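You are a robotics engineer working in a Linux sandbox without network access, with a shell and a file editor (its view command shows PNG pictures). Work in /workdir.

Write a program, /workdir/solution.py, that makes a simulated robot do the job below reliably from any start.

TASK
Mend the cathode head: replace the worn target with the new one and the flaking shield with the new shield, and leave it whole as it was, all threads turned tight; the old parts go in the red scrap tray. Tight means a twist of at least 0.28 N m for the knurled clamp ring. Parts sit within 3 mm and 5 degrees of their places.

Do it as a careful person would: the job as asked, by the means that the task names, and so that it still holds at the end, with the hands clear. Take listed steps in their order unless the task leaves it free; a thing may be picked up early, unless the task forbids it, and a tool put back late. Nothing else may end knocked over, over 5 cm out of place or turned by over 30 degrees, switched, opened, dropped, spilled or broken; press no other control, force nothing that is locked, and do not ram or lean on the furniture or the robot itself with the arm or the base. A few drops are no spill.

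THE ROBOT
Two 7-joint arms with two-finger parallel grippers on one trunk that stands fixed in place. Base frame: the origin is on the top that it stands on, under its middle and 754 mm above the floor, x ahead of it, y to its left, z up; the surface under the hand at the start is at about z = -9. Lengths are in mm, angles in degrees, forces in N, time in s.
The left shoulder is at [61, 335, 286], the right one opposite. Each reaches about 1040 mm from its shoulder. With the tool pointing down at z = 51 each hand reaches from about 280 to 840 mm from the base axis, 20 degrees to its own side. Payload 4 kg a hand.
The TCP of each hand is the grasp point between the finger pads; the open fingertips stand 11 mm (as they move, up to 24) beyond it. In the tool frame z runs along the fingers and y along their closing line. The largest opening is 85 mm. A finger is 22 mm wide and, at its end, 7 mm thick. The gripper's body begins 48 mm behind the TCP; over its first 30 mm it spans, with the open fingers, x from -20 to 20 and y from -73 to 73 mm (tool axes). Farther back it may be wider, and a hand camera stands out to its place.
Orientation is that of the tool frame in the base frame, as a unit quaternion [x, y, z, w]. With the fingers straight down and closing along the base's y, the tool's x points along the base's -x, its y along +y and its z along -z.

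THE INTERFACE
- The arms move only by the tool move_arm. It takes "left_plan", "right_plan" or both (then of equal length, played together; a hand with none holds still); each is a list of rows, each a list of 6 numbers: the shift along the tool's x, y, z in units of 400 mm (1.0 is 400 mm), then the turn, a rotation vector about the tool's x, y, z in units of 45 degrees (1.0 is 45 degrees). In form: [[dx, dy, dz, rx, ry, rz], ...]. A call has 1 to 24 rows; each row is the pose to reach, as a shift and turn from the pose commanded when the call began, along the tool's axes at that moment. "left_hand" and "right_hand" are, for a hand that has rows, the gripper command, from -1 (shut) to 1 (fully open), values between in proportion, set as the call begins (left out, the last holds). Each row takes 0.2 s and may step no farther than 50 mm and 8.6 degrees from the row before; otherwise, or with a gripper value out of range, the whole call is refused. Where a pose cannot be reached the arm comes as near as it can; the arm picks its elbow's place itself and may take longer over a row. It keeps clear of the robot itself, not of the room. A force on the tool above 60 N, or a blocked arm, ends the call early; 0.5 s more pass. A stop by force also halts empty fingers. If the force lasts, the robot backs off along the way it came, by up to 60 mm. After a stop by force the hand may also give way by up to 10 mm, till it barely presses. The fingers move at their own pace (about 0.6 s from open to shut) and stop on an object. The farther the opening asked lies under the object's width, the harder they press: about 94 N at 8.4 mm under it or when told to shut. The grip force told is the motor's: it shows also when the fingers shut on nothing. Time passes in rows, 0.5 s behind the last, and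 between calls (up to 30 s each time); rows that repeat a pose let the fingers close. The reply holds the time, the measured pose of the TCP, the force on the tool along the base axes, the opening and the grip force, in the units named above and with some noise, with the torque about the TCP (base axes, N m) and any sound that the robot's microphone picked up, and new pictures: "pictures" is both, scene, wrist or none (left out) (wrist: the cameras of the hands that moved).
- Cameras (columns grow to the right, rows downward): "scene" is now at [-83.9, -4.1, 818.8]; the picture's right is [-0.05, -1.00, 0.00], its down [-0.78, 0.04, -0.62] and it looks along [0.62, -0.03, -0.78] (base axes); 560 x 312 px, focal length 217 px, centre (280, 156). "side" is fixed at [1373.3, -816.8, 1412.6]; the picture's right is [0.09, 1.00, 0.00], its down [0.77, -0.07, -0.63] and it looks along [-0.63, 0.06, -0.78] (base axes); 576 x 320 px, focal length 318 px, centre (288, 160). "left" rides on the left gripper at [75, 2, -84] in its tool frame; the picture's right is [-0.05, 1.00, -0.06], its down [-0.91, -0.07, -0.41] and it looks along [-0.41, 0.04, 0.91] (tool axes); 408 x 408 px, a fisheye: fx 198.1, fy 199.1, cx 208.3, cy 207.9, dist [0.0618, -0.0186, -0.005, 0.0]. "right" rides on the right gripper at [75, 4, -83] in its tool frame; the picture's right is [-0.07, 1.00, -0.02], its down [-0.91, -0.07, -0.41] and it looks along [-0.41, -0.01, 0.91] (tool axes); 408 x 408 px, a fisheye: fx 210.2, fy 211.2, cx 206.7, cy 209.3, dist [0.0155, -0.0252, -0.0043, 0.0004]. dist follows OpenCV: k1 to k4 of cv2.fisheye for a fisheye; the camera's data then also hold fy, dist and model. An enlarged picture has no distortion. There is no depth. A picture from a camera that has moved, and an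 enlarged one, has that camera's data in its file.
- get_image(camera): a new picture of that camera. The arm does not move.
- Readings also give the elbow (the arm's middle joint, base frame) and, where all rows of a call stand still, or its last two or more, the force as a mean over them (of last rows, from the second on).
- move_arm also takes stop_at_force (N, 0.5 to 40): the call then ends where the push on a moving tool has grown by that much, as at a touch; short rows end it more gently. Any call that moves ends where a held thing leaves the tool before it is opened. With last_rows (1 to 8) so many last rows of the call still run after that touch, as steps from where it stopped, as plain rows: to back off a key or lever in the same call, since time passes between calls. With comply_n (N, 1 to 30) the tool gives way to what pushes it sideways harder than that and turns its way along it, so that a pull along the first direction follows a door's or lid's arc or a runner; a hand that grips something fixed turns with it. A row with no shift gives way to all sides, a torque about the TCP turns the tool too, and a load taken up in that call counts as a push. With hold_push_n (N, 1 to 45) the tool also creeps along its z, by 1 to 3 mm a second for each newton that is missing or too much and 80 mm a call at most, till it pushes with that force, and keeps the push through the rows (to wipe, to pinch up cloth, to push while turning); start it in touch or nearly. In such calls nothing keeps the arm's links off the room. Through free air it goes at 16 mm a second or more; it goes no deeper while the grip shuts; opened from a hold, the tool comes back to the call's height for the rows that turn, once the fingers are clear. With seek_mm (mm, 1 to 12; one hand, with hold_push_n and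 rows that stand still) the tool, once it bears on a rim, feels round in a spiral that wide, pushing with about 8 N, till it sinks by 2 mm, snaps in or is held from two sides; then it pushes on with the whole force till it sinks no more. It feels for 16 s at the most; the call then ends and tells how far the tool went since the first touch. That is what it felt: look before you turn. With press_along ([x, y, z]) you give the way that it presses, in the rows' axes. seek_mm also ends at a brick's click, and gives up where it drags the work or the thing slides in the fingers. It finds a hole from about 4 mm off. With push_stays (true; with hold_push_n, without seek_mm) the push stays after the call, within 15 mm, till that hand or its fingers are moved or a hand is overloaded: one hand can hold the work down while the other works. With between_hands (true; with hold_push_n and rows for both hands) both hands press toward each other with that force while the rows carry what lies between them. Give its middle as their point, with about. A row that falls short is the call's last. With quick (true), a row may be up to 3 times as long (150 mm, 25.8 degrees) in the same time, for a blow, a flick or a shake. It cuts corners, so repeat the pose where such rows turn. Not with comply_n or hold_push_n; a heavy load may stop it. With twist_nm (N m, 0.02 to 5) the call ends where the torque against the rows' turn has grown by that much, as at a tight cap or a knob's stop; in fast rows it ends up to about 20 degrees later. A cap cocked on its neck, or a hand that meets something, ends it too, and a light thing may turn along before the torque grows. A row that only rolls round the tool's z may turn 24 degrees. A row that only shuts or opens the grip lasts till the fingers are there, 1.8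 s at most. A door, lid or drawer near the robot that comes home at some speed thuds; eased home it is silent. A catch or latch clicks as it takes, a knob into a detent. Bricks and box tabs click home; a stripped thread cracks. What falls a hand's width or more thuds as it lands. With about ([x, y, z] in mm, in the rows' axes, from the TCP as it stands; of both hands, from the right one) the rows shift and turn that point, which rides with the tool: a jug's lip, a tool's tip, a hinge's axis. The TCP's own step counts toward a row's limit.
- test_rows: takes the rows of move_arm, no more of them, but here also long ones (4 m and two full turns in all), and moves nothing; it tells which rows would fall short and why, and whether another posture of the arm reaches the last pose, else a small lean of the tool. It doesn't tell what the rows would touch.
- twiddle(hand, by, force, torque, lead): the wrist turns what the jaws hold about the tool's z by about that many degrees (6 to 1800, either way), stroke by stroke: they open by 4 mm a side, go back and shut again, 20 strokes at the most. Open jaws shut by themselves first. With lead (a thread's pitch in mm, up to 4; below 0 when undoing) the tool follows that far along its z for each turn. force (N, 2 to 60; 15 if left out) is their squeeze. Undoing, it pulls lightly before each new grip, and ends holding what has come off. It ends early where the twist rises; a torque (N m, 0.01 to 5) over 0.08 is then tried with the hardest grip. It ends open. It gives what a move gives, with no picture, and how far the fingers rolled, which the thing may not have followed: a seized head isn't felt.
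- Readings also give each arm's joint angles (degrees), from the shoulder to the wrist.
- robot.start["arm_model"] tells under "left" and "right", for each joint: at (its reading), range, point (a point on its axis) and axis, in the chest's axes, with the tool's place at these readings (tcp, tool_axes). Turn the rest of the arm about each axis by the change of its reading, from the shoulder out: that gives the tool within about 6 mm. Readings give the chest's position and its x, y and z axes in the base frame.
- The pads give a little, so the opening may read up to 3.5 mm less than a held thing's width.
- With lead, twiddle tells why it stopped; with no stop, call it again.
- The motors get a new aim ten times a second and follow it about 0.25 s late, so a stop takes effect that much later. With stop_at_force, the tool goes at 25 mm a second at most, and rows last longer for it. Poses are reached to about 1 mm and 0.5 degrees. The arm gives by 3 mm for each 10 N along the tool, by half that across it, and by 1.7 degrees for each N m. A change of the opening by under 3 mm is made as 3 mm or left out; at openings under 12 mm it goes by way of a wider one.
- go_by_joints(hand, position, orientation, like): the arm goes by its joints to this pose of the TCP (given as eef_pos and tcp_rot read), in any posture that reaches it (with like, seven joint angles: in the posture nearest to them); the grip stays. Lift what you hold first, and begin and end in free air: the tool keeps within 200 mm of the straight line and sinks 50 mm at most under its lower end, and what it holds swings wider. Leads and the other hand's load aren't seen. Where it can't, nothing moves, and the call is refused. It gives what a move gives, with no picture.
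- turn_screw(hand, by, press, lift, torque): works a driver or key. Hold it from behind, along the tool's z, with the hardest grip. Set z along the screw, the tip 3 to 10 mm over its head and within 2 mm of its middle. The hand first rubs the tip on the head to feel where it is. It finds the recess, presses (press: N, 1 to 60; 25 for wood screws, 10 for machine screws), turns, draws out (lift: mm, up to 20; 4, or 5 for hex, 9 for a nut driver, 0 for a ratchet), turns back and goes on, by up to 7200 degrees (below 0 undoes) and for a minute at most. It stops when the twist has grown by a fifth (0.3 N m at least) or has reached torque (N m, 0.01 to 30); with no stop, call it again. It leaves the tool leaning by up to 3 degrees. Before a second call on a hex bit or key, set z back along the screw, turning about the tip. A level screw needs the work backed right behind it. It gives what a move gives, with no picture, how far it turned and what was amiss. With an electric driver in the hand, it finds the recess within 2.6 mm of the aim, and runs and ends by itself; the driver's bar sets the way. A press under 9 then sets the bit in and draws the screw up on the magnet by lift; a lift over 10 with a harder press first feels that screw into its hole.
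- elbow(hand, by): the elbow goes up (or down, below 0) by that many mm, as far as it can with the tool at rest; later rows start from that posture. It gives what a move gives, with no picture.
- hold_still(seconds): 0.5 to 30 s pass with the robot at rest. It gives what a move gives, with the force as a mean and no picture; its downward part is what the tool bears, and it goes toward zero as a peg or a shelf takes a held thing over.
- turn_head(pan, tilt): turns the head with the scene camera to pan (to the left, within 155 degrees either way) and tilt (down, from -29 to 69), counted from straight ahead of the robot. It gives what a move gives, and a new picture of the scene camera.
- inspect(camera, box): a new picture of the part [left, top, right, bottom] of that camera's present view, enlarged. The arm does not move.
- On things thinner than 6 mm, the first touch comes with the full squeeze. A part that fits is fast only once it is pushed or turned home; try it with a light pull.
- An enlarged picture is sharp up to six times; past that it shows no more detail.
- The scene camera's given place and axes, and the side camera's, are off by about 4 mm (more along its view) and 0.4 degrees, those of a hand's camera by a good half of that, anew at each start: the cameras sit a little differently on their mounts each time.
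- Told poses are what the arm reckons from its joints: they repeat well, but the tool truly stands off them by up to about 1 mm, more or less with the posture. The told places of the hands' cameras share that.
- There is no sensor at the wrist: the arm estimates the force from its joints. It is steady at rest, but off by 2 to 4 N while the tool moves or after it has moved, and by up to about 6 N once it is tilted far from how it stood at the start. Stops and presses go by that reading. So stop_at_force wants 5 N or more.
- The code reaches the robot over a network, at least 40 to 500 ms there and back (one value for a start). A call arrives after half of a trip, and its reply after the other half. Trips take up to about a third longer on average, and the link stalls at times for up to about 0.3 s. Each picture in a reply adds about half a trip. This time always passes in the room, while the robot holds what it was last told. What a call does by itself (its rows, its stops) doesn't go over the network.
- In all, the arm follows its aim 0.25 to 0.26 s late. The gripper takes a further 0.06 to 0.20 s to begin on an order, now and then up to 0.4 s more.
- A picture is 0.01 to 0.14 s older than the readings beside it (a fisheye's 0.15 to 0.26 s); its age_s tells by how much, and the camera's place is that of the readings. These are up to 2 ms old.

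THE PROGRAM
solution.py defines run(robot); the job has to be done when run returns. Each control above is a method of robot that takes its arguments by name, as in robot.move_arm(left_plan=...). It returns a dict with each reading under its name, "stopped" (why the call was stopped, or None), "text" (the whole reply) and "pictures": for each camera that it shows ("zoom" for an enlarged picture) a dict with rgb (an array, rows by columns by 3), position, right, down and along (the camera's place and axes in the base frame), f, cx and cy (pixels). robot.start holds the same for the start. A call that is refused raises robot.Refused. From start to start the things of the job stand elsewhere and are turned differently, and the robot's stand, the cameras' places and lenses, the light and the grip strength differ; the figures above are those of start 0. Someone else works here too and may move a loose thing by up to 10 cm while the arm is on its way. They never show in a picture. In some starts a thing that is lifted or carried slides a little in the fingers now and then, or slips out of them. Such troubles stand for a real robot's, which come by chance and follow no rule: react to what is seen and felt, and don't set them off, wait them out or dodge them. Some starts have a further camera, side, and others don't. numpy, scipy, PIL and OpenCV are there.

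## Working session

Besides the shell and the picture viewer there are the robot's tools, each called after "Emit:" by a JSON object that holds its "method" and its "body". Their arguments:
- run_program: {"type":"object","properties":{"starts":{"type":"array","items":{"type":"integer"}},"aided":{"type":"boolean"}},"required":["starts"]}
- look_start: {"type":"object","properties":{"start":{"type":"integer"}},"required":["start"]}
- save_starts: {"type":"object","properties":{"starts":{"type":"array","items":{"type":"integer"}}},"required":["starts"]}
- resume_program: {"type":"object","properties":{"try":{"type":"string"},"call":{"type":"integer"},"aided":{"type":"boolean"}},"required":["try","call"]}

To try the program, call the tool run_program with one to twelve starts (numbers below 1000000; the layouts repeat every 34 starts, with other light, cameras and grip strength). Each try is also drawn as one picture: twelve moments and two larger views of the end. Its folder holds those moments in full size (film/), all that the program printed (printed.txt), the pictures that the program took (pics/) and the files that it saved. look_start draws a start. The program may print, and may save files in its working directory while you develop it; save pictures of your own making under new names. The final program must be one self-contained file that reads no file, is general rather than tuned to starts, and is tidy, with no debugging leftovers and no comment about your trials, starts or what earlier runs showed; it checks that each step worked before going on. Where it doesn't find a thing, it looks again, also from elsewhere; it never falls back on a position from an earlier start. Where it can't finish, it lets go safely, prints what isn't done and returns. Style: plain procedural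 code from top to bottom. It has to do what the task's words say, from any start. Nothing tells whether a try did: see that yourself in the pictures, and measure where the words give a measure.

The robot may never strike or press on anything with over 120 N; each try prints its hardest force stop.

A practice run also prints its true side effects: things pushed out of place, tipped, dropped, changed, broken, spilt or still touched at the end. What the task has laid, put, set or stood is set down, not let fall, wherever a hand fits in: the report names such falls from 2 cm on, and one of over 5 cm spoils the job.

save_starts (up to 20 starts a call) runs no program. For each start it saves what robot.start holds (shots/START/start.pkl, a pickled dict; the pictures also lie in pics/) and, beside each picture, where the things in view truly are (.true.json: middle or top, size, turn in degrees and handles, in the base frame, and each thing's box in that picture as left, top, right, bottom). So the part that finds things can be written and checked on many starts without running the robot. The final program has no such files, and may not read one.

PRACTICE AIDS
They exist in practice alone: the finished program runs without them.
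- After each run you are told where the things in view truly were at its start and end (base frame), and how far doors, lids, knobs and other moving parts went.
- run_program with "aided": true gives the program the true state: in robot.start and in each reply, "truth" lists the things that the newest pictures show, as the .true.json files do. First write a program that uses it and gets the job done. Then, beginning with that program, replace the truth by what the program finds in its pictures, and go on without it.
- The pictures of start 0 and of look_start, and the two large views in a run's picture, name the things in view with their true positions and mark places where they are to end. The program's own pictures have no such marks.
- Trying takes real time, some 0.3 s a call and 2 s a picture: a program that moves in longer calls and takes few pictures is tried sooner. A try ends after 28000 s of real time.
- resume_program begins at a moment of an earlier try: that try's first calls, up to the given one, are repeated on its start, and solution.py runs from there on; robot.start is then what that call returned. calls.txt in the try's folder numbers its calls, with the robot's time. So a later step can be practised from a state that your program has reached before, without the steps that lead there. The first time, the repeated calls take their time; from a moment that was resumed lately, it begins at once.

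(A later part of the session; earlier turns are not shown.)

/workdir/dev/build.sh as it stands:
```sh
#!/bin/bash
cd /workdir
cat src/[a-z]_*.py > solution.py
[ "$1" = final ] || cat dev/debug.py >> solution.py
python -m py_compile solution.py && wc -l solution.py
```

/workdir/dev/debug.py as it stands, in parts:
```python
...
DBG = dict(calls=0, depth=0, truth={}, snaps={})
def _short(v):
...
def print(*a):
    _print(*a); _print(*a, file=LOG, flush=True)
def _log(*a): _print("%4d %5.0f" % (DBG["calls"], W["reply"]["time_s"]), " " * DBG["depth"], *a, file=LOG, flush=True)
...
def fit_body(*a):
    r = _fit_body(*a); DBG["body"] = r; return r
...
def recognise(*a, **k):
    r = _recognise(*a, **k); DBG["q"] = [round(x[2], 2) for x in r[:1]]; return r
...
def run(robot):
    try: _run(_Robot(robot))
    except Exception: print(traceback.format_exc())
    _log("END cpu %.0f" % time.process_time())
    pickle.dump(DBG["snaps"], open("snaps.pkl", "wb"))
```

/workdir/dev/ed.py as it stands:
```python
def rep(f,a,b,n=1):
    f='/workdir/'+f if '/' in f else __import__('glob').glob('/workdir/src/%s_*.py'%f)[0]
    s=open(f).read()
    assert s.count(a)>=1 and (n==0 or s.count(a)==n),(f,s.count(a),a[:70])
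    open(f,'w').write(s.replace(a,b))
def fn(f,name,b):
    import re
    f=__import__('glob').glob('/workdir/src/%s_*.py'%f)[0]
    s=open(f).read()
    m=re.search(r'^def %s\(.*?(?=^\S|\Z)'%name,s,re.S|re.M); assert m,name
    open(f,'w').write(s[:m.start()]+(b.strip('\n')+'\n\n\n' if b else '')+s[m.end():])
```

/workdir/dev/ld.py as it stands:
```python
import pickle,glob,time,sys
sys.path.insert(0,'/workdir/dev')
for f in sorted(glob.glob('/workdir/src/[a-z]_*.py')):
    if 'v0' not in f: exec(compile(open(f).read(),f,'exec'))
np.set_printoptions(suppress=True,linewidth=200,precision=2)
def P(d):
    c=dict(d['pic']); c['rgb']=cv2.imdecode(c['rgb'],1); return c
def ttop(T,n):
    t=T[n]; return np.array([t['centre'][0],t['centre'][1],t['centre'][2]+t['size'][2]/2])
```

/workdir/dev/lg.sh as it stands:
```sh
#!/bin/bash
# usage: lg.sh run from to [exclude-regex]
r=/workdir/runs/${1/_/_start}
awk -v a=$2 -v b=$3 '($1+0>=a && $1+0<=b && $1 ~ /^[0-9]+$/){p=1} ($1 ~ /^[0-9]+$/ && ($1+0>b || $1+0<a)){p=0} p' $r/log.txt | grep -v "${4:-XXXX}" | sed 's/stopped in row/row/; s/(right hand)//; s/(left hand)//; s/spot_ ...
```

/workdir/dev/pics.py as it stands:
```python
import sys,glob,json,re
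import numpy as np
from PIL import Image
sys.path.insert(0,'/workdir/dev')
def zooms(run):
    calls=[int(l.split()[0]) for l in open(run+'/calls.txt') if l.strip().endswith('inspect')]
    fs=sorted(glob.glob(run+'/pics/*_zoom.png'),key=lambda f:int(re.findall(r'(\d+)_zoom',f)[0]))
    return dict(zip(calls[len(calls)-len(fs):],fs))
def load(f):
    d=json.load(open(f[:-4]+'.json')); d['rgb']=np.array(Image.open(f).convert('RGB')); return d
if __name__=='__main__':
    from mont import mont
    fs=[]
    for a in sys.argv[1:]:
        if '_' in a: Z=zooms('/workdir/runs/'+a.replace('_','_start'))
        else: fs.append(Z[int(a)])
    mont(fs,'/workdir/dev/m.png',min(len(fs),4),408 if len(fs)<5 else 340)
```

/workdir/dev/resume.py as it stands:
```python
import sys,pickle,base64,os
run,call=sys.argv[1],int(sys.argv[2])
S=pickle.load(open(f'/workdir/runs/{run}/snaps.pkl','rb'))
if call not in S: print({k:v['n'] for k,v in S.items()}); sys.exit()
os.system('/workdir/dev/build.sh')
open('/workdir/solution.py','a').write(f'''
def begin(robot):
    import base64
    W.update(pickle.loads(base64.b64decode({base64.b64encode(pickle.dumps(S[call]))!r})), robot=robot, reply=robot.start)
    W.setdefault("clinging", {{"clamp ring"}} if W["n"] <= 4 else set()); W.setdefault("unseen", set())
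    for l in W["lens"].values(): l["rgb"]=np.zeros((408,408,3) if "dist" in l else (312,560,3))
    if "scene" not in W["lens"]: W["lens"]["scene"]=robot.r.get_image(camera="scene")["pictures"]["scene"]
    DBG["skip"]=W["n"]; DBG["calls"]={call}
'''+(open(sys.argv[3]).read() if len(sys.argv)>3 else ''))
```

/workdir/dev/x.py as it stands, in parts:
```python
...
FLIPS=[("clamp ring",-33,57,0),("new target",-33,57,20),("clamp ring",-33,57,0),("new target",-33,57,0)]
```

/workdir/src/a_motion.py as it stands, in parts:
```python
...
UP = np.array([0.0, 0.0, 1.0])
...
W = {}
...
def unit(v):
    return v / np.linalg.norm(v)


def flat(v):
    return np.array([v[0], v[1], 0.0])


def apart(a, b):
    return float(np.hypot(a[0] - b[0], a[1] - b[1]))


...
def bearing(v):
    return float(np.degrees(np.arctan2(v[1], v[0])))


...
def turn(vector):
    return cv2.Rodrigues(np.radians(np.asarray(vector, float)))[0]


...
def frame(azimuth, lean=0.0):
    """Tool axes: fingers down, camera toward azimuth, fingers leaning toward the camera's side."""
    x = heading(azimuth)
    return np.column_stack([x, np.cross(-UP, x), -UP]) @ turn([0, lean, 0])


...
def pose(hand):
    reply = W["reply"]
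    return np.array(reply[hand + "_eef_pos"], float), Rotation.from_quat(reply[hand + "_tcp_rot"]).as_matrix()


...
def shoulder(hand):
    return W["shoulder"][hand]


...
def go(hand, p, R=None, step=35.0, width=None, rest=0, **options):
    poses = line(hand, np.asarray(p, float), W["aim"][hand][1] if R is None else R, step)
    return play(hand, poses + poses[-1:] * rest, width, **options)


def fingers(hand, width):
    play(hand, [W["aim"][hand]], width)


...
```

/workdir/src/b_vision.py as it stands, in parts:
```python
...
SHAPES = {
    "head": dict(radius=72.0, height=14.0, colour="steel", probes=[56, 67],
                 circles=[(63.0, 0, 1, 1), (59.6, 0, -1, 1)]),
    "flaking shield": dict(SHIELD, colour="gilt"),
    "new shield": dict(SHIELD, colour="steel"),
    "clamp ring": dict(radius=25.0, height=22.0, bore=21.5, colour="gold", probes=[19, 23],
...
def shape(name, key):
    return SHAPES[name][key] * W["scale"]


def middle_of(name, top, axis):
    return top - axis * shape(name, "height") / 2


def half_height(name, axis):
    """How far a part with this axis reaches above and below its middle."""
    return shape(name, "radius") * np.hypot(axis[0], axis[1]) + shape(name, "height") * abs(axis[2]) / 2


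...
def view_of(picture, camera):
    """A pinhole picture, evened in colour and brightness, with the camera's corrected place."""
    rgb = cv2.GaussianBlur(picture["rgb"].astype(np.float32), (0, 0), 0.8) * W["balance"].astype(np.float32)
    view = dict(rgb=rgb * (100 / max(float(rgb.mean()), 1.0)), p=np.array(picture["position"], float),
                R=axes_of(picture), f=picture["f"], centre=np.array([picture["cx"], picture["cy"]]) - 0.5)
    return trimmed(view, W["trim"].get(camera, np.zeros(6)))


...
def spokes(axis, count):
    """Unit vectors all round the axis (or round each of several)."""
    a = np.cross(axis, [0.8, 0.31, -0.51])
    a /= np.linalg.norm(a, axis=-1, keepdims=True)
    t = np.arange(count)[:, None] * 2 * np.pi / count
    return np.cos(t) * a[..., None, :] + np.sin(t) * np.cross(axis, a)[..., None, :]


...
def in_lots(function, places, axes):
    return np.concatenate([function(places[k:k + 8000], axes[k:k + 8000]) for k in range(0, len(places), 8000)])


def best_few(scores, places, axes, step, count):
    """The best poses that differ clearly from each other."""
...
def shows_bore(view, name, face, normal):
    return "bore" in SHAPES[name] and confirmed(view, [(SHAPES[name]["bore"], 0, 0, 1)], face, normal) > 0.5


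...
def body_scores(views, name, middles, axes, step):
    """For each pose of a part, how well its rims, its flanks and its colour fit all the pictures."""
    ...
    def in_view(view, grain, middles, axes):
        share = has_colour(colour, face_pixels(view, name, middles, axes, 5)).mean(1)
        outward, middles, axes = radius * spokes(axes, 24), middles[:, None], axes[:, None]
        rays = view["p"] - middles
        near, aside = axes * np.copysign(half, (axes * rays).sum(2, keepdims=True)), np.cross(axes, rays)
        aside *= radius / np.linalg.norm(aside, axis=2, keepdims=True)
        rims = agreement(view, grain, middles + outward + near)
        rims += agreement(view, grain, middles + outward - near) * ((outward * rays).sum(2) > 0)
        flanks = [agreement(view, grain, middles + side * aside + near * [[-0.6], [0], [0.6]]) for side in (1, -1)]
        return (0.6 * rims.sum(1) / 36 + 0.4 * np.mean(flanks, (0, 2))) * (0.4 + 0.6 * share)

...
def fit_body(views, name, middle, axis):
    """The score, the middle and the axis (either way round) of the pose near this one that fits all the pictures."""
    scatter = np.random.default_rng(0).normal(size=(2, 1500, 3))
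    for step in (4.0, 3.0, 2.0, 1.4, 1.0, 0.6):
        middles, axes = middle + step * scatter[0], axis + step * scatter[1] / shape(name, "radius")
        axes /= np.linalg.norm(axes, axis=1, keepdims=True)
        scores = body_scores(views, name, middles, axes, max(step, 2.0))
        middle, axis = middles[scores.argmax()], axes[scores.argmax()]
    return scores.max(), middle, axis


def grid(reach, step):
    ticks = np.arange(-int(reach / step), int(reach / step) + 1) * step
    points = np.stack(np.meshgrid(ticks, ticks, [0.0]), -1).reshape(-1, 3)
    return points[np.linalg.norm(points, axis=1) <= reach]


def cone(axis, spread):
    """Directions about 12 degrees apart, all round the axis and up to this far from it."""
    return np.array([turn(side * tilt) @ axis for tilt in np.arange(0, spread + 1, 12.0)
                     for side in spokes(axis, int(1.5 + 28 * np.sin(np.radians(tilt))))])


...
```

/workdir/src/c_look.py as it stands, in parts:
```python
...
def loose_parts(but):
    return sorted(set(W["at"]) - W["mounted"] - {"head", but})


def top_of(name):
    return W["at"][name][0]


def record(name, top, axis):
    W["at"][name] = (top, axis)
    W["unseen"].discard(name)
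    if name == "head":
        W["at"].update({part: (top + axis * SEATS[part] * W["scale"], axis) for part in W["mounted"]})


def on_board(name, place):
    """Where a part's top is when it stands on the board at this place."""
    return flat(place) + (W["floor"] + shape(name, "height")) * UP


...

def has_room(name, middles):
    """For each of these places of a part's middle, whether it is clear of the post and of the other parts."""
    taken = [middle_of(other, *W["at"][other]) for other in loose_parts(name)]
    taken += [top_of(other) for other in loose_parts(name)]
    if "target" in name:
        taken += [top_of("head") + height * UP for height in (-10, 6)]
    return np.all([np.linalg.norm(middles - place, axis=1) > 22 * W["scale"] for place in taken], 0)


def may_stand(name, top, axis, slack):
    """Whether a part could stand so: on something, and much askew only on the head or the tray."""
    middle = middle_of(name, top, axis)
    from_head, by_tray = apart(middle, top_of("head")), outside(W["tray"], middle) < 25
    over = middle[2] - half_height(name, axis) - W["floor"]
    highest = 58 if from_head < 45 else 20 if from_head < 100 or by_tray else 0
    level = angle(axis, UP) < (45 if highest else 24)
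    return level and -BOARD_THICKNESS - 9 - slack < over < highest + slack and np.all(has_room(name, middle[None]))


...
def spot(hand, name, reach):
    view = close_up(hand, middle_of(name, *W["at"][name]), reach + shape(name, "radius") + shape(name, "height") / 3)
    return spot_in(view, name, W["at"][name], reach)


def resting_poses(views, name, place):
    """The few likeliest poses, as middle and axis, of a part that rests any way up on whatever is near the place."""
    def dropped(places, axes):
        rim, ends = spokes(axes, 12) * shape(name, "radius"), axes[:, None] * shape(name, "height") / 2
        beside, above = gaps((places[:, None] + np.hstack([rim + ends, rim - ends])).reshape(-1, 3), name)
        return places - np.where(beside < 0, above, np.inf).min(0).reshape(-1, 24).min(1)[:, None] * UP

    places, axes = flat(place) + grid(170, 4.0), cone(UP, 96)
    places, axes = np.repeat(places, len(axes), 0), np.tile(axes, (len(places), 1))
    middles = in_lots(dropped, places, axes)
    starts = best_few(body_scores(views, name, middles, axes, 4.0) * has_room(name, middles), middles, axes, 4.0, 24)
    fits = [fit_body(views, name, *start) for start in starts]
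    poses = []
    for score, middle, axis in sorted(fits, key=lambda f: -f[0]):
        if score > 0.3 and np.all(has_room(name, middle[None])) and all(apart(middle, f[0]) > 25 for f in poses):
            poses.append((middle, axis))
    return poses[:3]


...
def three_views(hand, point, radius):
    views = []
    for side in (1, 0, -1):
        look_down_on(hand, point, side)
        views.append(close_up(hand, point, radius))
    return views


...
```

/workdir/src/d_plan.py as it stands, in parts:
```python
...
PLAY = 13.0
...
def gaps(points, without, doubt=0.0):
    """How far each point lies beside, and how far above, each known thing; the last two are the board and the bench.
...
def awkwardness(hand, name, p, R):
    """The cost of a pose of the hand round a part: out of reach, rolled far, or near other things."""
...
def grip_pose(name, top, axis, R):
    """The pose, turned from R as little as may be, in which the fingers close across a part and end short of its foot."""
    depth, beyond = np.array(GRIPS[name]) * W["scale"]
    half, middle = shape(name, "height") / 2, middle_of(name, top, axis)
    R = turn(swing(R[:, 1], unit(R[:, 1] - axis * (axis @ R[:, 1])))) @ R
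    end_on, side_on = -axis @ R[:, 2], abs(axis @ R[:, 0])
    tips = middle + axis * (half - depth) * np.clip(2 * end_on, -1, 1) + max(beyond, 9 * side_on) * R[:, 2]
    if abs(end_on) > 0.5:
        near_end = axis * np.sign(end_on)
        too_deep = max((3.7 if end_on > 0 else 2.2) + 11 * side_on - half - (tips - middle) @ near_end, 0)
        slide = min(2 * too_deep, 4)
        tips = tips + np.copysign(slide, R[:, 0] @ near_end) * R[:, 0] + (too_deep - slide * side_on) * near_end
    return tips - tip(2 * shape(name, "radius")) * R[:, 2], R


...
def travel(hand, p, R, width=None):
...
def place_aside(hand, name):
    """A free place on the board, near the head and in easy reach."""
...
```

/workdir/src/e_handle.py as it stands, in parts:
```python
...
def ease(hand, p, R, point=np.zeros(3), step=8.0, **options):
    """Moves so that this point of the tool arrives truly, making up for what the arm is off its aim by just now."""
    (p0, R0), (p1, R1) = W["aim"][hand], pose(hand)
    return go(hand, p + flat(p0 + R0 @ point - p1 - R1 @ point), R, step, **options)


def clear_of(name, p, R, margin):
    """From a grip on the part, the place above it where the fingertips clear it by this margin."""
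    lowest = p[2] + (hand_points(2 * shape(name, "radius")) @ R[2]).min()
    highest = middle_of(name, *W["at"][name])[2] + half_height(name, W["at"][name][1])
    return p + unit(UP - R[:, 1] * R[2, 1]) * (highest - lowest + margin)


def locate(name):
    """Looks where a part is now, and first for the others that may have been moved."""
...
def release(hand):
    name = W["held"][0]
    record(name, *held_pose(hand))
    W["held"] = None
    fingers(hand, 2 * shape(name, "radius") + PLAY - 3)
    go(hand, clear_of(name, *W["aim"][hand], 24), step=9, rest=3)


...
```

View /workdir/dev/m.png

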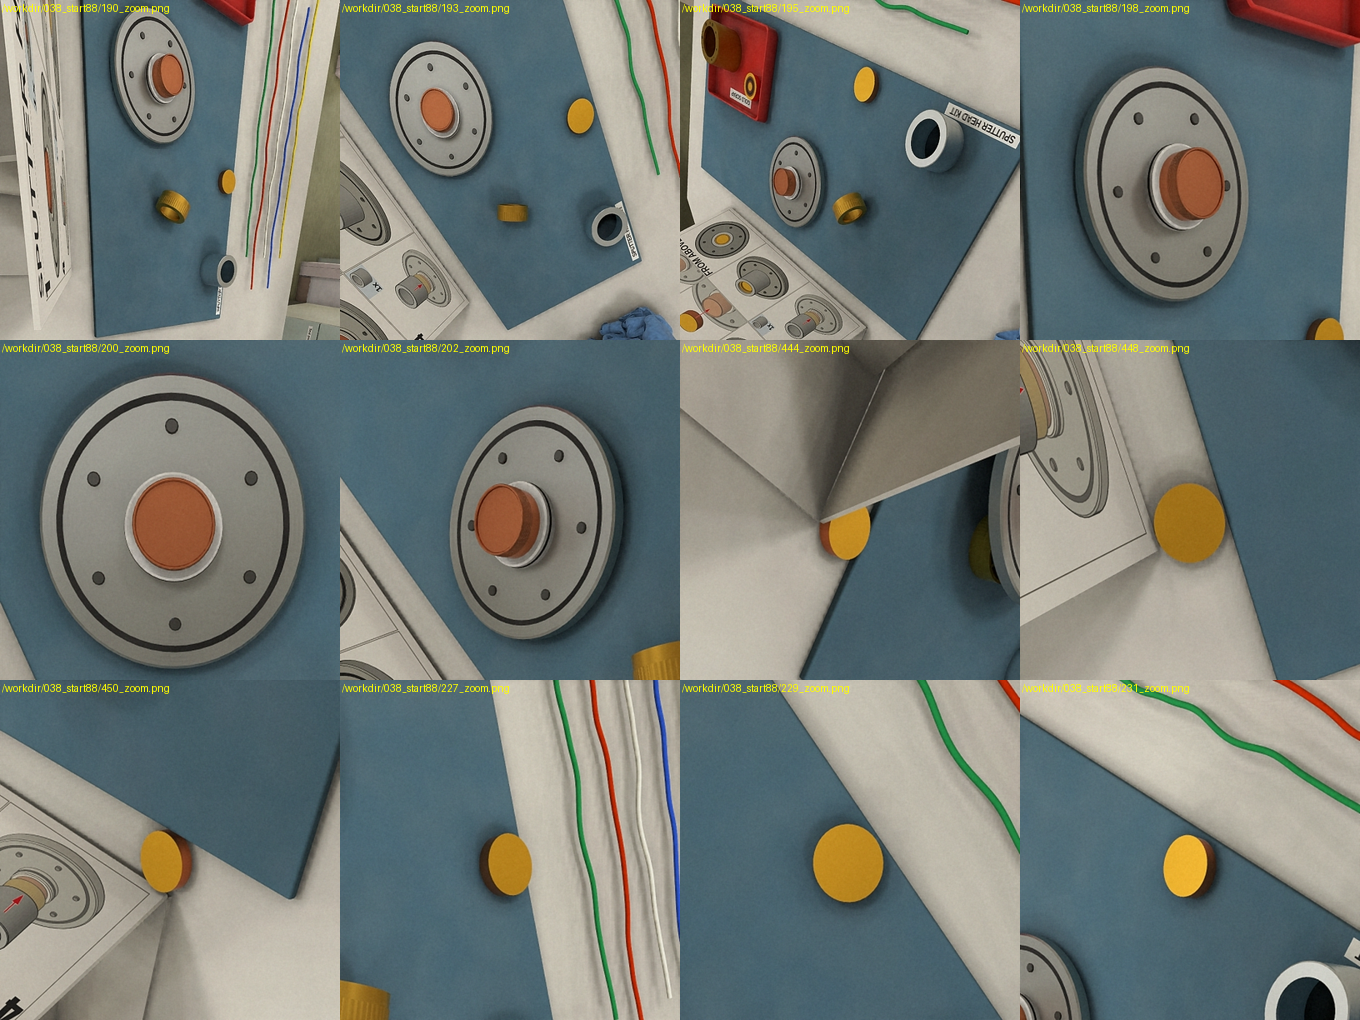

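```bash
cd /workdir && cp -r src old/src_ctx8a && python - <<'E'
exec(open('dev/ed.py').read())
rep('b','''        aside *= radius / np.linalg.norm(aside, axis=2, keepdims=True)
''','''        side_on = np.clip(1.4 * np.linalg.norm(aside, axis=2) / np.linalg.norm(rays, axis=2) - 0.25, 0, 0.67)[:, 0]
        aside *= radius / np.linalg.norm(aside, axis=2, keepdims=True)
''')
rep('b','''        return (0.6 * rims.sum(1) / 36 + 0.4 * np.mean(flanks, (0, 2))) * (0.4 + 0.6 * share)''',
'''        return (rims.sum(1) / 36 + side_on * np.mean(flanks, (0, 2))) / (1 + side_on) * (0.4 + 0.6 * share)''')
fn('c','has_room','''
def has_room(name, middle, over_post):
    """Whether a part's middle is clear of the other parts, and of the post unless the part can go over that."""
    taken = [place for other in loose_parts(name) for place in (top_of(other), middle_of(other, *W["at"][other]))]
    if not (over_post and "bore" in SHAPES[name]):
        taken += [top_of("head") + height * W["scale"] * UP for height in (-10, 4)]
    return all(np.linalg.norm(middle - place) > 22 * W["scale"] for place in taken)
''')
rep('c',"np.all(has_room(name, middle[None]))\n","has_room(name, middle, True)\n")
fn('c','resting_poses','''
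def resting_poses(views, name, place):
    """The few likeliest poses, as middle and axis, of a part that rests any way up on whatever is near the place."""
    def dropped(places, axes):
        rim, ends = spokes(axes, 12) * shape(name, "radius"), axes[:, None] * shape(name, "height") / 2
        beside, above = gaps((places[:, None] + np.hstack([rim + ends, rim - ends])).reshape(-1, 3), name)
        return places - np.where(beside < 0, above, np.inf).min(0).reshape(-1, 24).min(1)[:, None] * UP

    places, axes = flat(place) + grid(170, 4.0), cone(UP, 96)
    places, axes = np.repeat(places, len(axes), 0), np.tile(axes, (len(places), 1))
    middles, poses = in_lots(dropped, places, axes), []
    starts = best_few(body_scores(views, name, middles, axes, 4.0), middles, axes, 4.0, 32)
    for score, middle, axis in sorted((fit_body(views, name, *start) for start in starts), key=lambda f: -f[0]):
        if score > 0.3 and has_room(name, middle, True) and all(apart(middle, other) > 25 for other, _ in poses):
            poses.append((middle, axis))
    return sorted(poses, key=lambda f: not has_room(name, f[0], False))[:3]
''')
fn('c','search','''
def facing(views, name, middle, axis):
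    """The axis, turned to point out of the part's top, and whether that top is in the pictures."""
    view = max(views, key=lambda view: abs(axis @ unit(view["p"] - middle)))
    axis = axis * np.sign(axis @ (view["p"] - middle))
    face = middle + axis * shape(name, "height") / 2
    seen = any(np.linalg.norm(f[0] - face) < 15 and not shows_bore(view, name, *f[:2])
               for f in recognise(view, name, (face, axis), grid(3, 1.5), cone(axis, 12), 1.5))
    known = W["at"].get(name, (face, UP))
    if abs(known[1][2]) < 0.3 and abs(known[1] @ axis) > 0.9:
        return axis * np.sign(known[1] @ axis), seen
    return axis if seen else -axis, seen


def search(hand, name, place):
    """Records the pose of a part that lies near the place, any way up, if close pictures from three sides agree."""
    for hint in resting_poses(three_views(hand, place, 195), name, place):
        views = three_views(hand, hint[0], 70)
        score, middle, axis = fit_body(views, name, *hint)
        axis, top_seen = facing(views, name, middle, axis)
        if score > 0.4 and has_room(name, middle, top_seen):
            record(name, middle + axis * shape(name, "height") / 2, axis)
            return True
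    return False
''')
rep('d','''"""The pose, turned from R as little as may be, in which the fingers close across a part and end short of its foot."""''','''"""The pose nearest to R in which the fingers close across a part and end short of its foot."""''')
E
cat > dev/t17.py <<'E'
exec(open('/workdir/dev/ld.py').read())
from pics import zooms,load
_fb=fit_body
def test(run0,snap,run,calls,name,place,hand,zoom=None):
    S=pickle.load(open(f'/workdir/runs/{run0}/snaps.pkl','rb')); W.clear(); W.update(S[snap]); W['unseen']=set(); Z=zooms('/workdir/runs/'+run)
    vs=[view_of(load(Z[c]),hand) for c in calls]; t=time.time()
    if zoom is not None:
        s,m,a=fit_body(vs,name,np.array(place,float),unit(np.array(zoom,float))); a,seen=facing(vs,name,m,a)
        return '%s %s ZOOM %s %.2f %s %s seen %s room %s'%(run[-2:],calls,name,s,m.round(1),a.round(2),seen,has_room(name,m,seen))
    F=resting_poses(vs,name,np.array(place+[0.0]))
    out='%s %s %s t%.0f'%(run[-2:],calls,name,time.time()-t)
    for m,a in F:
        out+=' | %.2f %s%s'%(body_scores(vs,name,m[None],a[None],2.0)[0],m.round().astype(int),a.round(1))
    return out
T=[]
A=('037_start85',141,'037_start85'); B=('037_start88',145,'038_start88')
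T.append(B+((166,168,170),'clamp ring',[698,39,30],'left',[0,0,1]))
T.append(B+((166,168,170),'new target',[698,39,42],'left',[0,0,1]))
T.append(B+((166,168,170),'flaking shield',[698,39,42],'left',[0,0,1]))
T.append(B+((166,168,170),'new shield',[698,39,42],'left',[0,0,1]))
T.append(B+((396,400,402),'new target',[466,161,3],'left',[0,0.1,1]))
T.append(B+((192,194,196),'new target',[600,-124,11],'left',[0,0.1,1]))
T.append(B+((192,194,196),'clamp ring',[600,-124,11],'left',[0,0.1,1]))
T.append(B+((160,162,164),'clamp ring',[552,19,29],'left',[-0.84,0.54,0]))
if len(sys.argv)>1:
  T.append(B+((160,162,164),'clamp ring',[545,20],'left'))
  T.append(B+((160,162,164),'new target',[545,20],'left'))
  T.append(B+((160,162,164),'new shield',[545,20],'left'))
  T.append(A+((160,164),'new target',[634,56],'left'))
  T.append(A+((264,268,271),'new target',[476,107],'left'))
  T.append(A+((276,278,281),'new target',[456,59],'left'))
  T.append(A+((276,278,281),'clamp ring',[456,59],'left'))
  T.append(A+((276,278,281),'new shield',[456,59],'left'))
  T.append(A+((300,304,309),'new target',[695,79],'left'))
  T.append(A+((318,323,325),'new target',[675,318],'left'))
  T.append(A+((318,323,325),'new shield',[675,318],'left'))
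  T.append(A+((375,380,385),'new target',[934,99],'left'))
  T.append(A+((375,380,385),'worn target',[934,99],'left'))
  T.append(A+((375,380,385),'flaking shield',[934,99],'left'))
from multiprocessing import Pool
cv2.setNumThreads(1)
with Pool(2) as p:
    for r in p.starmap(test,T,1): print(r)
E
OMP_NUM_THREADS=1 OPENBLAS_NUM_THREADS=1 timeout 570 python dev/t17.py all
```

```text
88 (166, 168, 170) ZOOM clamp ring 0.76 [698.4  38.4  28.7] [ 0.33 -0.23 -0.92] seen False room False
88 (166, 168, 170) ZOOM new target 0.79 [696.7  38.5  38.6] [ 0.04 -0.03 -1.  ] seen False room False
88 (166, 168, 170) ZOOM flaking shield 0.34 [690.4  41.6  36.1] [ 0.07 -0.04 -1.  ] seen False room False
88 (166, 168, 170) ZOOM new shield 0.34 [695.3  41.2  27.3] [ 0.12 -0.13 -0.98] seen False room False
88 (396, 400, 402) ZOOM new target 0.72 [466.6 161.6   2.3] [ 0.57 -0.15 -0.81] seen False room True
88 (192, 194, 196) ZOOM new target 0.90 [ 600.2 -124.5   11.7] [-0.02  0.03  1.  ] seen True room True
88 (192, 194, 196) ZOOM clamp ring 0.33 [ 601.5 -124.7    0.8] [-0.22  0.26 -0.94] seen False room False
88 (160, 162, 164) ZOOM clamp ring 0.70 [552.5  18.8  29. ] [-0.84  0.54 -0.02] seen True room True
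88 (160, 162, 164) clamp ring t29 | 0.70 [553  19  29][-0.8  0.5 -0. ] | 0.69 [699  39  31][-0.5  0.2  0.8]
88 (160, 162, 164) new target t31 | 0.84 [ 602 -121   12][-0.1  0.1  1. ]
88 (160, 162, 164) new shield t28 | 0.47 [ 456 -100   33][0.2 0.2 1. ] | 0.37 [664  44  47][-0.2 -0.7  0.6] | 0.30 [688  53  54][-0.1  0.8  0.6]
85 (160, 164) new target t21 | 0.64 [619  16  19][-0.6 -0.8  0. ] | 0.40 [519 102  42][-0.1  1.   0.2]
85 (264, 268, 271) new target t29 | 0.59 [563  60  20][-0.2  0.   1. ] | 0.57 [469 126  20][-0.5  0.8  0. ]
85 (276, 278, 281) new target t29 | 0.57 [564  66  19][ 0.7 -0.2 -0.7] | 0.50 [470 126  17][-0.5  0.8 -0. ]
85 (276, 278, 281) clamp ring t28 | 0.79 [559  63  10][-0.  0.  1.]
85 (276, 278, 281) new shield t28 | 0.45 [472 -66  24][-0.   0.1  1. ] | 0.35 [625  93  44][-0.1 -0.7  0.7]
85 (300, 304, 309) new target t29 | 0.53 [554  66  24][ 0.2 -0.   1. ]
85 (318, 323, 325) new target t29 | 0.30 [838 307  19][ 0.9 -0.3 -0.4]
85 (318, 323, 325) new shield t29 | 0.35 [707 471   2][0.  0.3 0.9] | 0.34 [827 291  13][-0.6 -0.3  0.7]
85 (375, 380, 385) new target t30
85 (375, 380, 385) worn target t30 | 0.83 [838  87  14][ 0.2 -0.   1. ]
85 (375, 380, 385) flaking shield t30 | 0.39 [925  50  28][ 0. -0.  1.] | 0.32 [815  85  39][ 0.9 -0.1  0.3]
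```

```bash
cd /workdir && python - <<'E'
exec(open('dev/ed.py').read())
rep('b','''        scores = body_scores(views, name, middles, axes, max(step, 2.0))
''','''        askew = np.abs(axes[:, 2]) * np.hypot(axes[:, 0], axes[:, 1])
        scores = body_scores(views, name, middles, axes, max(step, 2.0)) * (1 - 0.3 * askew)
''')
E
OMP_NUM_THREADS=1 OPENBLAS_NUM_THREADS=1 timeout 570 python dev/t17.py; cat > dev/t18.py <<'E'
exec(open('/workdir/dev/ld.py').read())
from pics import zooms,load
S=pickle.load(open(f'/workdir/runs/037_start88/snaps.pkl','rb')); W.update(S[145]); Z=zooms('/workdir/runs/038_start88')
for calls,m in (((396,400,402),[466.6,161.6,2.5]),((192,194,196),[600.2,-124.5,11.7])):
  vs=[view_of(load(Z[c]),'left') for c in calls]; m=np.array(m)
  print([unit(v['p']-m) for v in vs])
  for t in range(-10,50,10):
    a=turn(t*unit(np.array([-0.15,-0.57,0])))@UP
    print(t,a,[round(body_scores([v],'new target',m[None],a[None],2.0)[0],2) for v in vs])
E
python dev/t18.py
```

```text
88 (166, 168, 170) ZOOM clamp ring 0.70 [695.8  37.4  27.6] [ 0.    0.02 -1.  ] seen False room False
88 (166, 168, 170) ZOOM new target 0.79 [696.6  38.4  38.8] [-0. -0. -1.] seen False room False
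88 (166, 168, 170) ZOOM flaking shield 0.33 [690.6  42.5  36.5] [ 0.07 -0.04 -1.  ] seen False room False
88 (166, 168, 170) ZOOM new shield 0.33 [694.   42.9  29.4] [ 0.11 -0.09 -0.99] seen False room False
88 (396, 400, 402) ZOOM new target 0.72 [466.7 161.4   3.6] [-0.01  0.01  1.  ] seen True room True
88 (192, 194, 196) ZOOM new target 0.89 [ 600.3 -124.5   11.2] [-0.   -0.01  1.  ] seen True room True
88 (192, 194, 196) ZOOM clamp ring 0.31 [ 602.2 -125.5    1.4] [-0.15  0.2  -0.97] seen False room False
88 (160, 162, 164) ZOOM clamp ring 0.70 [552.4  19.   29. ] [-0.84  0.54  0.  ] seen True room True
[array([-0.17,  0.66,  0.73]), array([ 0.07, -0.03,  1.  ]), array([-0.59, -0.34,  0.73])]
-10 [ 0.17 -0.04  0.98] [np.float64(0.38), np.float64(0.92), np.float64(0.71)]
0 [0. 0. 1.] [np.float64(0.47), np.float64(0.92), np.float64(0.74)]
10 [-0.17  0.04  0.98] [np.float64(0.44), np.float64(0.89), np.float64(0.72)]
20 [-0.33  0.09  0.94] [np.float64(0.43), np.float64(0.81), np.float64(0.73)]
30 [-0.48  0.13  0.87] [np.float64(0.59), np.float64(0.8), np.float64(0.72)]
40 [-0.62  0.16  0.77] [np.float64(0.62), np.float64(0.77), np.float64(0.72)]
[array([0.03, 0.64, 0.77]), array([-0.08,  0.06,  0.99]), array([-0.62, -0.14,  0.77])]
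-10 [ 0.17 -0.04  0.98] [np.float64(0.79), np.float64(0.96), np.float64(0.81)]
0 [0. 0. 1.] [np.float64(0.85), np.float64(0.97), np.float64(0.87)]
10 [-0.17  0.04  0.98] [np.float64(0.83), np.float64(0.97), np.float64(0.86)]
20 [-0.33  0.09  0.94] [np.float64(0.66), np.float64(0.95), np.float64(0.78)]
30 [-0.48  0.13  0.87] [np.float64(0.65), np.float64(0.86), np.float64(0.77)]
40 [-0.62  0.16  0.77] [np.float64(0.64), np.float64(0.83), np.float64(0.79)]
```

```bash
cd /workdir && cat > dev/x_flip.py <<'E'
def flip(hand, name):
    top, axis = W["at"][name]
    azs = [bearing(top - shoulder(hand)) + r for r in range(-165, 166, 15)] if abs(axis[2]) > 0.5 else [bearing(-axis)]
    p, R = min((grip_pose(name, top, axis, frame(az, -33)) for az in azs), key=lambda g: awkwardness(hand, name, *g))
    _log("FLIP grip", awkwardness(hand, name, p, R))
    width = 2 * shape(name, "radius")
    travel(hand, clear_of(name, p, R, 22), R, width + PLAY)
    if axis[2] > 0.9 and spot(hand, name, 16):
        top, axis = top_of(name), UP
        p, R = grip_pose(name, top, axis, R)
    ease(hand, p, R, step=4, stop_at_force=8)
    fingers(hand, width - 8)
    p, R = pose(hand)
    W["held"] = (name, R.T @ (top - p), R.T @ axis)
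    place = place_aside(hand, name)
    go(hand, p + 30 * UP, step=10)
    def at(az):
        R = frame(az, 57)
        return flat(place) + (W["floor"] + half_height(name, R @ W["held"][2])) * UP - R @ middle_of(name, *W["held"][1:]), R
    def cost(az):
        c = awkwardness(hand, name, *at(az))
        return c + awkwardness(hand, name, at(az)[0] + 15 * UP, frame(az, -33))
    az = min([bearing(top - shoulder(hand)) + r for r in range(-135, 136, 15)], key=cost)
    p, R = at(az)
    travel(hand, p, R)
    go(hand, p - 5 * UP, R, step=3, stop_at_force=6)
    release(hand)
    _log("FLIPPED", name, _short(W["at"][name]), cost(az))
_begin2 = begin
def begin(robot):
    _begin2(robot)
    DBG["depth"] += 1
    for a in FLIPS:
        locate(a)
        flip(W["hand"], a)
    for a in set(FLIPS):
        record(a, on_board(a, top_of(a)), UP)
    DBG["depth"] -= 1
E
(cat dev/x_flip.py; echo 'FLIPS=["new target","clamp ring","clamp ring","new shield"]') > dev/x.py; python dev/resume.py 037_start88 145 dev/x.py
```

```text
1554 solution.py
```

Emit:
{"method": "resume_program", "body": {"try": "037_start88", "call": 145, "aided": true}}

```text
start 88: the program ran to its end; ended at 326 s after 12 calls; force stops 0; side effects: sputter leaflet on the floor; picture: runs/039_start88/film.png
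truly, at the start (base frame, mm): cathode head middle [696.0, 38.0, 25.0], turned -23.0 degrees; new target middle [601.0, -121.0, 10.0], turned -116.0 degrees; knurled clamp ring middle [696.0, 38.0, 45.0], turned -23.0 degrees; new shield middle [458.0, -98.0, 26.0], turned 13.0 degrees; worn target middle [696.0, 38.0, 48.0], turned -23.0 degrees; flaking shield middle [696.0, 38.0, 39.0], turned -23.0 degrees; scrap tray top [887.0, -77.0, 9.0], turned 0.0 degrees; sputter leaflet middle [684.0, 268.0, 136.0], turned -2.0 degrees; blue lab t-shirt middle [180.0, -45.0, 41.0], its own corners (two of the hem, then the upper outer ends) [[274.0, -40.0, 1.0], [169.0, -63.0, -1.0], [265.0, 82.0, 10.0], [247.0, -107.0, -1.0]], the middle of its top edge [71.0, -9.0, 3.0], 12% lying open; sputter head kit board middle [691.0, -6.0, 2.0], turned -2.0 degrees
truly, at the end (base frame, mm): cathode head middle [697.0, 38.0, 25.0], turned -23.0 degrees; new target middle [611.0, -92.0, 10.0], turned 91.0 degrees; knurled clamp ring middle [553.0, 14.0, 15.0], turned 112.0 degrees; new shield middle [458.0, -98.0, 26.0], turned 13.0 degrees; worn target middle [846.0, -57.0, 15.0], turned -39.0 degrees; flaking shield middle [922.0, -89.0, 30.0], turned -23.0 degrees; scrap tray top [887.0, -77.0, 9.0], turned 0.0 degrees; sputter head kit board middle [692.0, -6.0, 2.0], turned -2.0 degrees; red scrap tray middle [887.0, -77.0, 16.0], turned 0.0 degrees
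Traceback (most recent call last):
  File "solution.py", line 1551, in run
    try: _run(_Robot(robot))
         ~~~~^^^^^^^^^^^^^^^
  File "solution.py", line 1448, in run
    begin(robot)
    ~~~~~^^^^^^^
  File "solution.py", line 1597, in begin
    flip(W["hand"], a)
    ~~~~^^^^^^^^^^^^^^
  File "solution.py", line 1590, in flip
    _log("FLIPPED", name, _short(W["at"][name]), cost(az))
                                                 ~~~~^^^^
  File "solution.py", line 1583, in cost
    c = awkwardness(hand, name, *at(az))
                                 ~~^^^^
  File "solution.py", line 1581, in at
    return flat(place) + (W["floor"] + half_height(name, R @ W["held"][2])) * UP - R @ middle_of(name, *W["held"][1:]), R
                                                             ~~~~~~~~~^^^
TypeError: 'NoneType' object is not subscriptable
```

```bash
cd /workdir && W=200 dev/lg.sh 039_88 0 900 | head -20; cat runs/039_start88/joints.txt; python - <<'E'
import glob,json,numpy as np
for d in sorted(glob.glob('shots/*'),key=lambda s:int(s.split('/')[1]))[:34]:
    T={}
    for f in glob.glob(d+'/pics/*.true.json'):
        j=json.load(open(f)); j=j if isinstance(j,list) else j.get('things',j)
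        for t in j: T[t['name']]=t
    b=T.get('sputter head kit board'); l=T.get('sputter leaflet'); h=T.get('cathode head')
    if not(b and l and h): print(d,'?',list(T)); continue
    a=np.radians(b['yaw']); M=np.array([[np.cos(a),np.sin(a)],[-np.sin(a),np.cos(a)]])
    f=lambda t:(M@(np.array(t['centre'][:2])-b['centre'][:2])).round()
    oth=[(n,f(t).tolist(),t['size'][2]) for n,t in T.items() if 'centre' in t and not any(k in n for k in ('sputter','head','target','shield','ring','tray'))]
    print(d[6:],b['centre'][:2],b['yaw'],b['size'][:2],'leaf',f(l),l['size'],'head',f(h),[(n[-12:],p,z) for n,p,z in oth if abs(p[0])<520 and abs(p[1])<400])
E
```

```text
 145 301 > sight left new target
 147 303 new target [601.67 -120.62 16.79] 40 -> True [601.52 -120.57 16.96] tilt 0.8 q [1.0] TRUE [601.0, -121.0] [5.0, 15.0] tilt 0 yaw -116.0
 147 303 FLIP grip 6.32455752071002
 149 308 new target [601.52 -120.57 16.96] 16 -> True [600.9 -120.76 16.26] tilt 0.2 q [1.0] TRUE [601.0, -121.0] [5.0, 15.0] tilt 0 yaw -116.0
 150 308 move {'stop_at_f': '8'} [605.0, -115.4, 35.2] R(az50,lean33.1) F [-0.2, 0.1, 0.7] T 0.0 w 48.4 g 0.1 
 151 311 move {'left_hand': '-0.36'} [604.9, -115.7, 35.3] R(az50,lean33.0) F [0.0, 0.0, 0.9] T 0.02 w 35.2 g 35.5 
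 154 319 move {} [623.2, -52.7, 69.1] R(az-101,lean53.7) F [-1.0, 0.6, 0.0] T 0.1 w 35.2 g 34.6 row 3 : the arm was blocked (upper arm on something outside); the commanded pose is now 
 155 320 move {'stop_at_f': '6'} [623.4, -53.1, 64.0] R(az-105,lean54.4) F [-1.4, -0.2, -1.8] T 0.07 w 35.2 g 35.1 row 6 : the arm was blocked; the commanded pose is now the measured one
 155 322 > release left
 156 322 move {'left_hand': '0.07'} [624.6, -51.8, 64.5] R(az-105,lean54.7) F [-1.7, 0.1, 0.5] T 0.05 w 45.2 g 0.1 heard: thud, thud
Traceback (most recent call last):
 File "solution.py", line 1551, in run
 try: _run(_Robot(robot))
 ~~~~^^^^^^^^^^^^^^^
 File "solution.py", line 1448, in run
 begin(robot)
 ~~~~~^^^^^^^
 File "solution.py", line 1597, in begin
 flip(W["hand"], a)
 ~~~~^^^^^^^^^^^^^^
146 left [28.8, 39.5, -30.6, 40.3, 20.1, 98.2, -8.6] [514.0, -45.1, 379.7] [296.1, 208.0, 611.9] 
148 left [22.4, 80.3, -24.0, 18.3, -9.1, 89.3, -77.4] [605.6, -114.8, 64.8] [445.0, 177.7, 359.0] 
150 left [22.6, 82.4, -23.5, 18.6, -8.9, 87.2, -76.4] [605.0, -115.4, 35.2] [446.8, 175.0, 344.1] 
151 left [22.7, 82.5, -23.5, 18.5, -8.9, 87.3, -76.4] [604.9, -115.7, 35.3] [446.8, 175.0, 344.1] 
152 left [23.0, 80.9, -23.5, 16.2, -9.2, 90.9, -78.0] [605.2, -114.7, 66.2] [444.1, 173.8, 355.2] 
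153 left [-0.9, 84.9, -57.3, 40.4, 4.6, 73.8, 80.0] [621.9, -52.2, 64.2] [478.1, 345.2, 329.0] 
154 left [-1.2, 84.5, -58.1, 41.1, 5.2, 73.3, 83.9] [623.2, -52.7, 69.1] [477.9, 348.1, 332.0] 
155 left [-1.6, 85.3, -59.0, 41.1, 5.8, 72.9, 88.6] [623.4, -53.1, 64.0] [478.9, 350.0, 326.1] 
156 left [-1.5, 85.6, -59.1, 40.4, 5.6, 73.4, 88.5] [624.6, -51.8, 64.5] [479.0, 349.9, 324.1] 
157 left [-0.4, 81.3, -59.5, 37.4, 4.2, 78.0, 85.1] [632.0, -54.3, 123.4] [475.0, 342.0, 354.9] Traceback (most recent call last):
  File "<stdin>", line 11, in <module>
KeyError: 'size'
```

View /workdir/runs/039_start88/film.png

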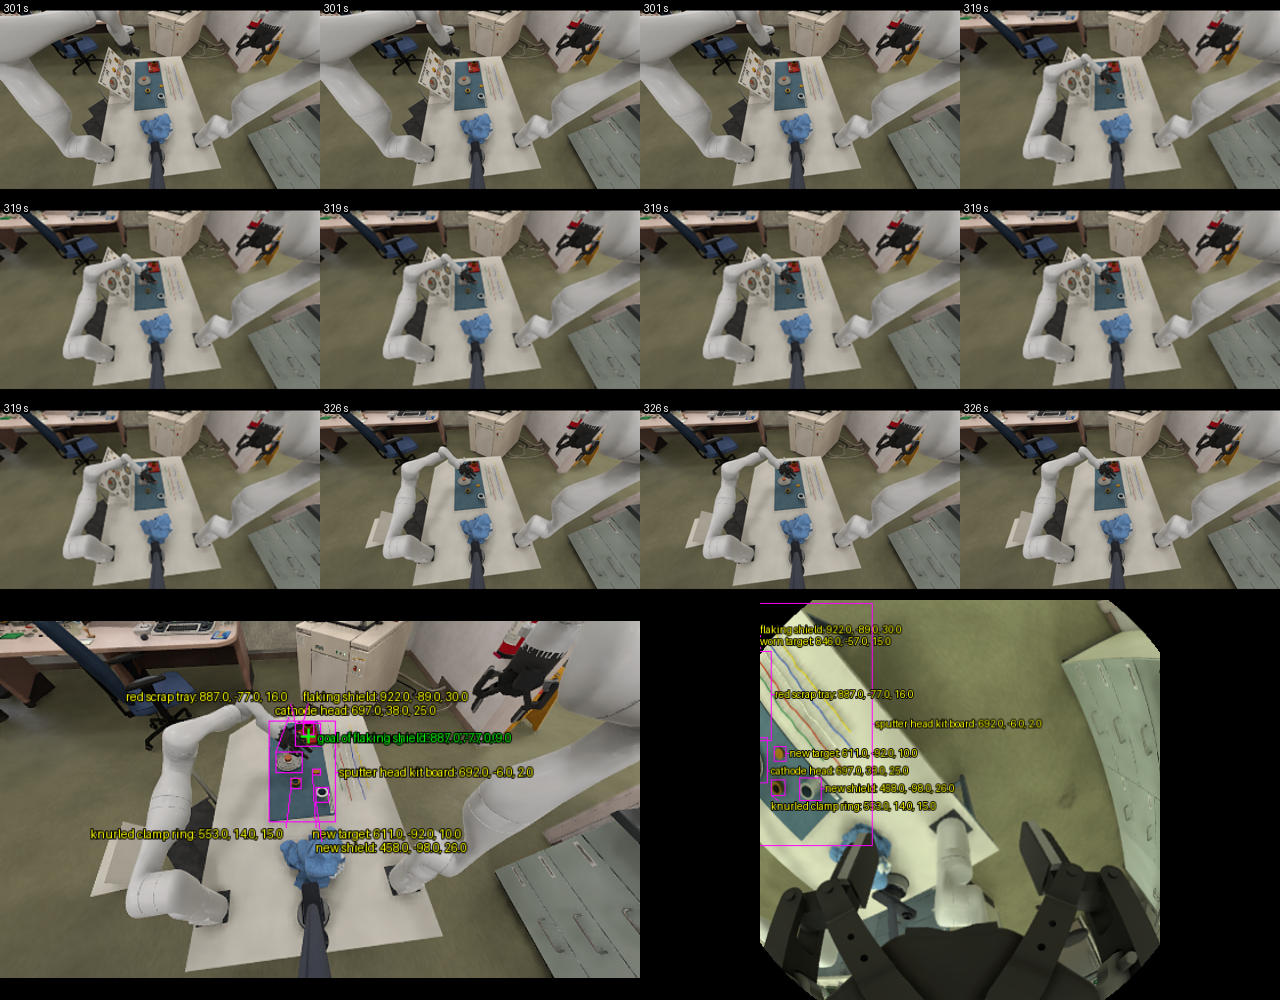

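```bash
cd /workdir && ls runs/037_start88/pics | head -8; python - <<'E'
import glob,json,numpy as np
for d in sorted(glob.glob('shots/*'),key=lambda s:int(s.split('/')[1]))[:34]:
    T={}
    for f in glob.glob(d+'/pics/*.true.json'):
        j=json.load(open(f)); j=j if isinstance(j,list) else j.get('things',j)
        for t in j: T[t['name']]=t
    b=T.get('sputter head kit board'); l=T.get('sputter leaflet'); h=T.get('cathode head')
    if not(b and l and h): print(d,'?'); continue
    if d.endswith('/0'): print(l)
    a=np.radians(b['yaw']); M=np.array([[np.cos(a),np.sin(a)],[-np.sin(a),np.cos(a)]])
    f=lambda t:(M@(np.array(t['centre'][:2])-b['centre'][:2])).round().astype(int)
    oth=[(n,f(t).tolist(),t.get('foot_top_z',[0,0])[1]) for n,t in T.items() if 'centre' in t and not any(k in n for k in ('sputter','head','target','shield','ring','tray'))]
    I=lambda v:np.array(v).astype(int)
    print(d[6:],I(b['centre'][:2]),int(b['yaw']),I(b['size'][:2]),'leaf',f(l),I(l.get('size')),l['foot_top_z'][1],'head',f(h),[(n[-12:],p,z) for n,p,z in oth if abs(p[0])<560 and abs(p[1])<450 and z>100])
E
```

```text
000_left.json
000_left.png
000_right.json
000_right.png
000_scene.json
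000_scene.png
000_side.json
000_side.png
{'name': 'sputter leaflet', 'centre': [760.0, 205.0, 114.0], 'size': [391.0, 179.0, 247.0], 'yaw': -7.0, 'tilt': 0, 'foot_top_z': [-9.0, 238.0], 'box': [213, 207, 352, 351]}
0 [714 -42] -7 [656 279] leaf [ 16 251] [391 179 247] 238.0 head [  2 -33] []
1 [ 707 -122] -11 [646 289] leaf [ 13 260] [416 191 263] 260.0 head [20 37] []
2 [700 104] 9 [672 297] leaf [-14 259] [399 183 252] 244.0 head [ 18 -10] []
3 [681  94] 7 [683 281] leaf [ 44 254] [399 183 252] 242.0 head [-28   7] []
4 [ 372 -179] -81 [657 297] leaf [-18 274] [433 199 274] 271.0 head [-6 -3] []
5 [650 157] 14 [690 277] leaf [  2 272] [423 194 267] 259.0 head [  7 -41] []
6 [665 141] 11 [671 284] leaf [ -5 273] [443 203 280] 275.0 head [ 18 -30] []
7 [ 303 -376] -92 [680 291] leaf [  4 258] [389 178 246] 240.0 head [-14   0] []
8 [703  30] 2 [665 278] leaf [ 16 270] [424 194 268] 259.0 head [11 44] []
9 [685  93] 7 [694 284] leaf [ 51 262] [430 197 271] 270.0 head [-19 -21] []
10 [700 164] 15 [669 295] leaf [ -1 276] [430 197 272] 264.0 head [ 28 -31] []
shots/11 ?
12 [ 711 -129] -13 [647 281] leaf [-106  267] [431 198 272] 266.0 head [-13  33] []
13 [ 374 -306] -84 [664 280] leaf [ 30 262] [443 203 280] 272.0 head [  0 -39] []
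14 [ 687 -128] -11 [655 289] leaf [  6 264] [404 185 255] 253.0 head [ -5 -39] []
15 [ 358 -213] -89 [669 296] leaf [  6 263] [405 186 256] 252.0 head [ 26 -52] []
16 [665  58] 7 [691 286] leaf [  0 272] [397 182 251] 245.0 head [-8 22] []
17 [690  79] 5 [683 288] leaf [  0 261] [421 193 266] 260.0 head [-24  11] []
18 [678 203] 14 [688 291] leaf [ -4 266] [435 200 275] 266.0 head [-11  37] []
19 [ 642 -105] -9 [692 286] leaf [ 47 262] [397 182 251] 242.0 head [14 38] []
20 [691  -6] -2 [652 285] leaf [-17 273] [438 201 277] 274.0 head [ 3 43] []
21 [687 149] 10 [672 279] leaf [ -2 255] [389 178 246] 237.0 head [9 9] []
shots/22 ?
23 [723  46] 1 [658 296] leaf [  0 264] [423 194 267] 264.0 head [-6  4] []
24 [692 -55] -7 [662 289] leaf [-18 275] [443 203 280] 271.0 head [-16 -36] []
25 [ 679 -107] -11 [694 287] leaf [  2 265] [443 203 280] 272.0 head [-6 13] []
26 [ 432 -254] -60 [695 292] leaf [-35 266] [443 203 280] 279.0 head [  1 -26] []
27 [663 196] 14 [660 300] leaf [ 26 272] [431 198 272] 265.0 head [32 31] []
shots/28 ?
29 [ 696 -142] -14 [653 296] leaf [ 18 269] [435 200 275] 267.0 head [24 29] []
shots/30 ?
31 [700  71] 5 [675 297] leaf [  2 265] [428 196 270] 265.0 head [ 10 -31] []
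32 [678 122] 8 [697 294] leaf [-45 263] [429 197 271] 261.0 head [-18 -25] []
33 [ 349 -144] -93 [678 296] leaf [ 21 260] [401 184 253] 248.0 head [28 49] []
```

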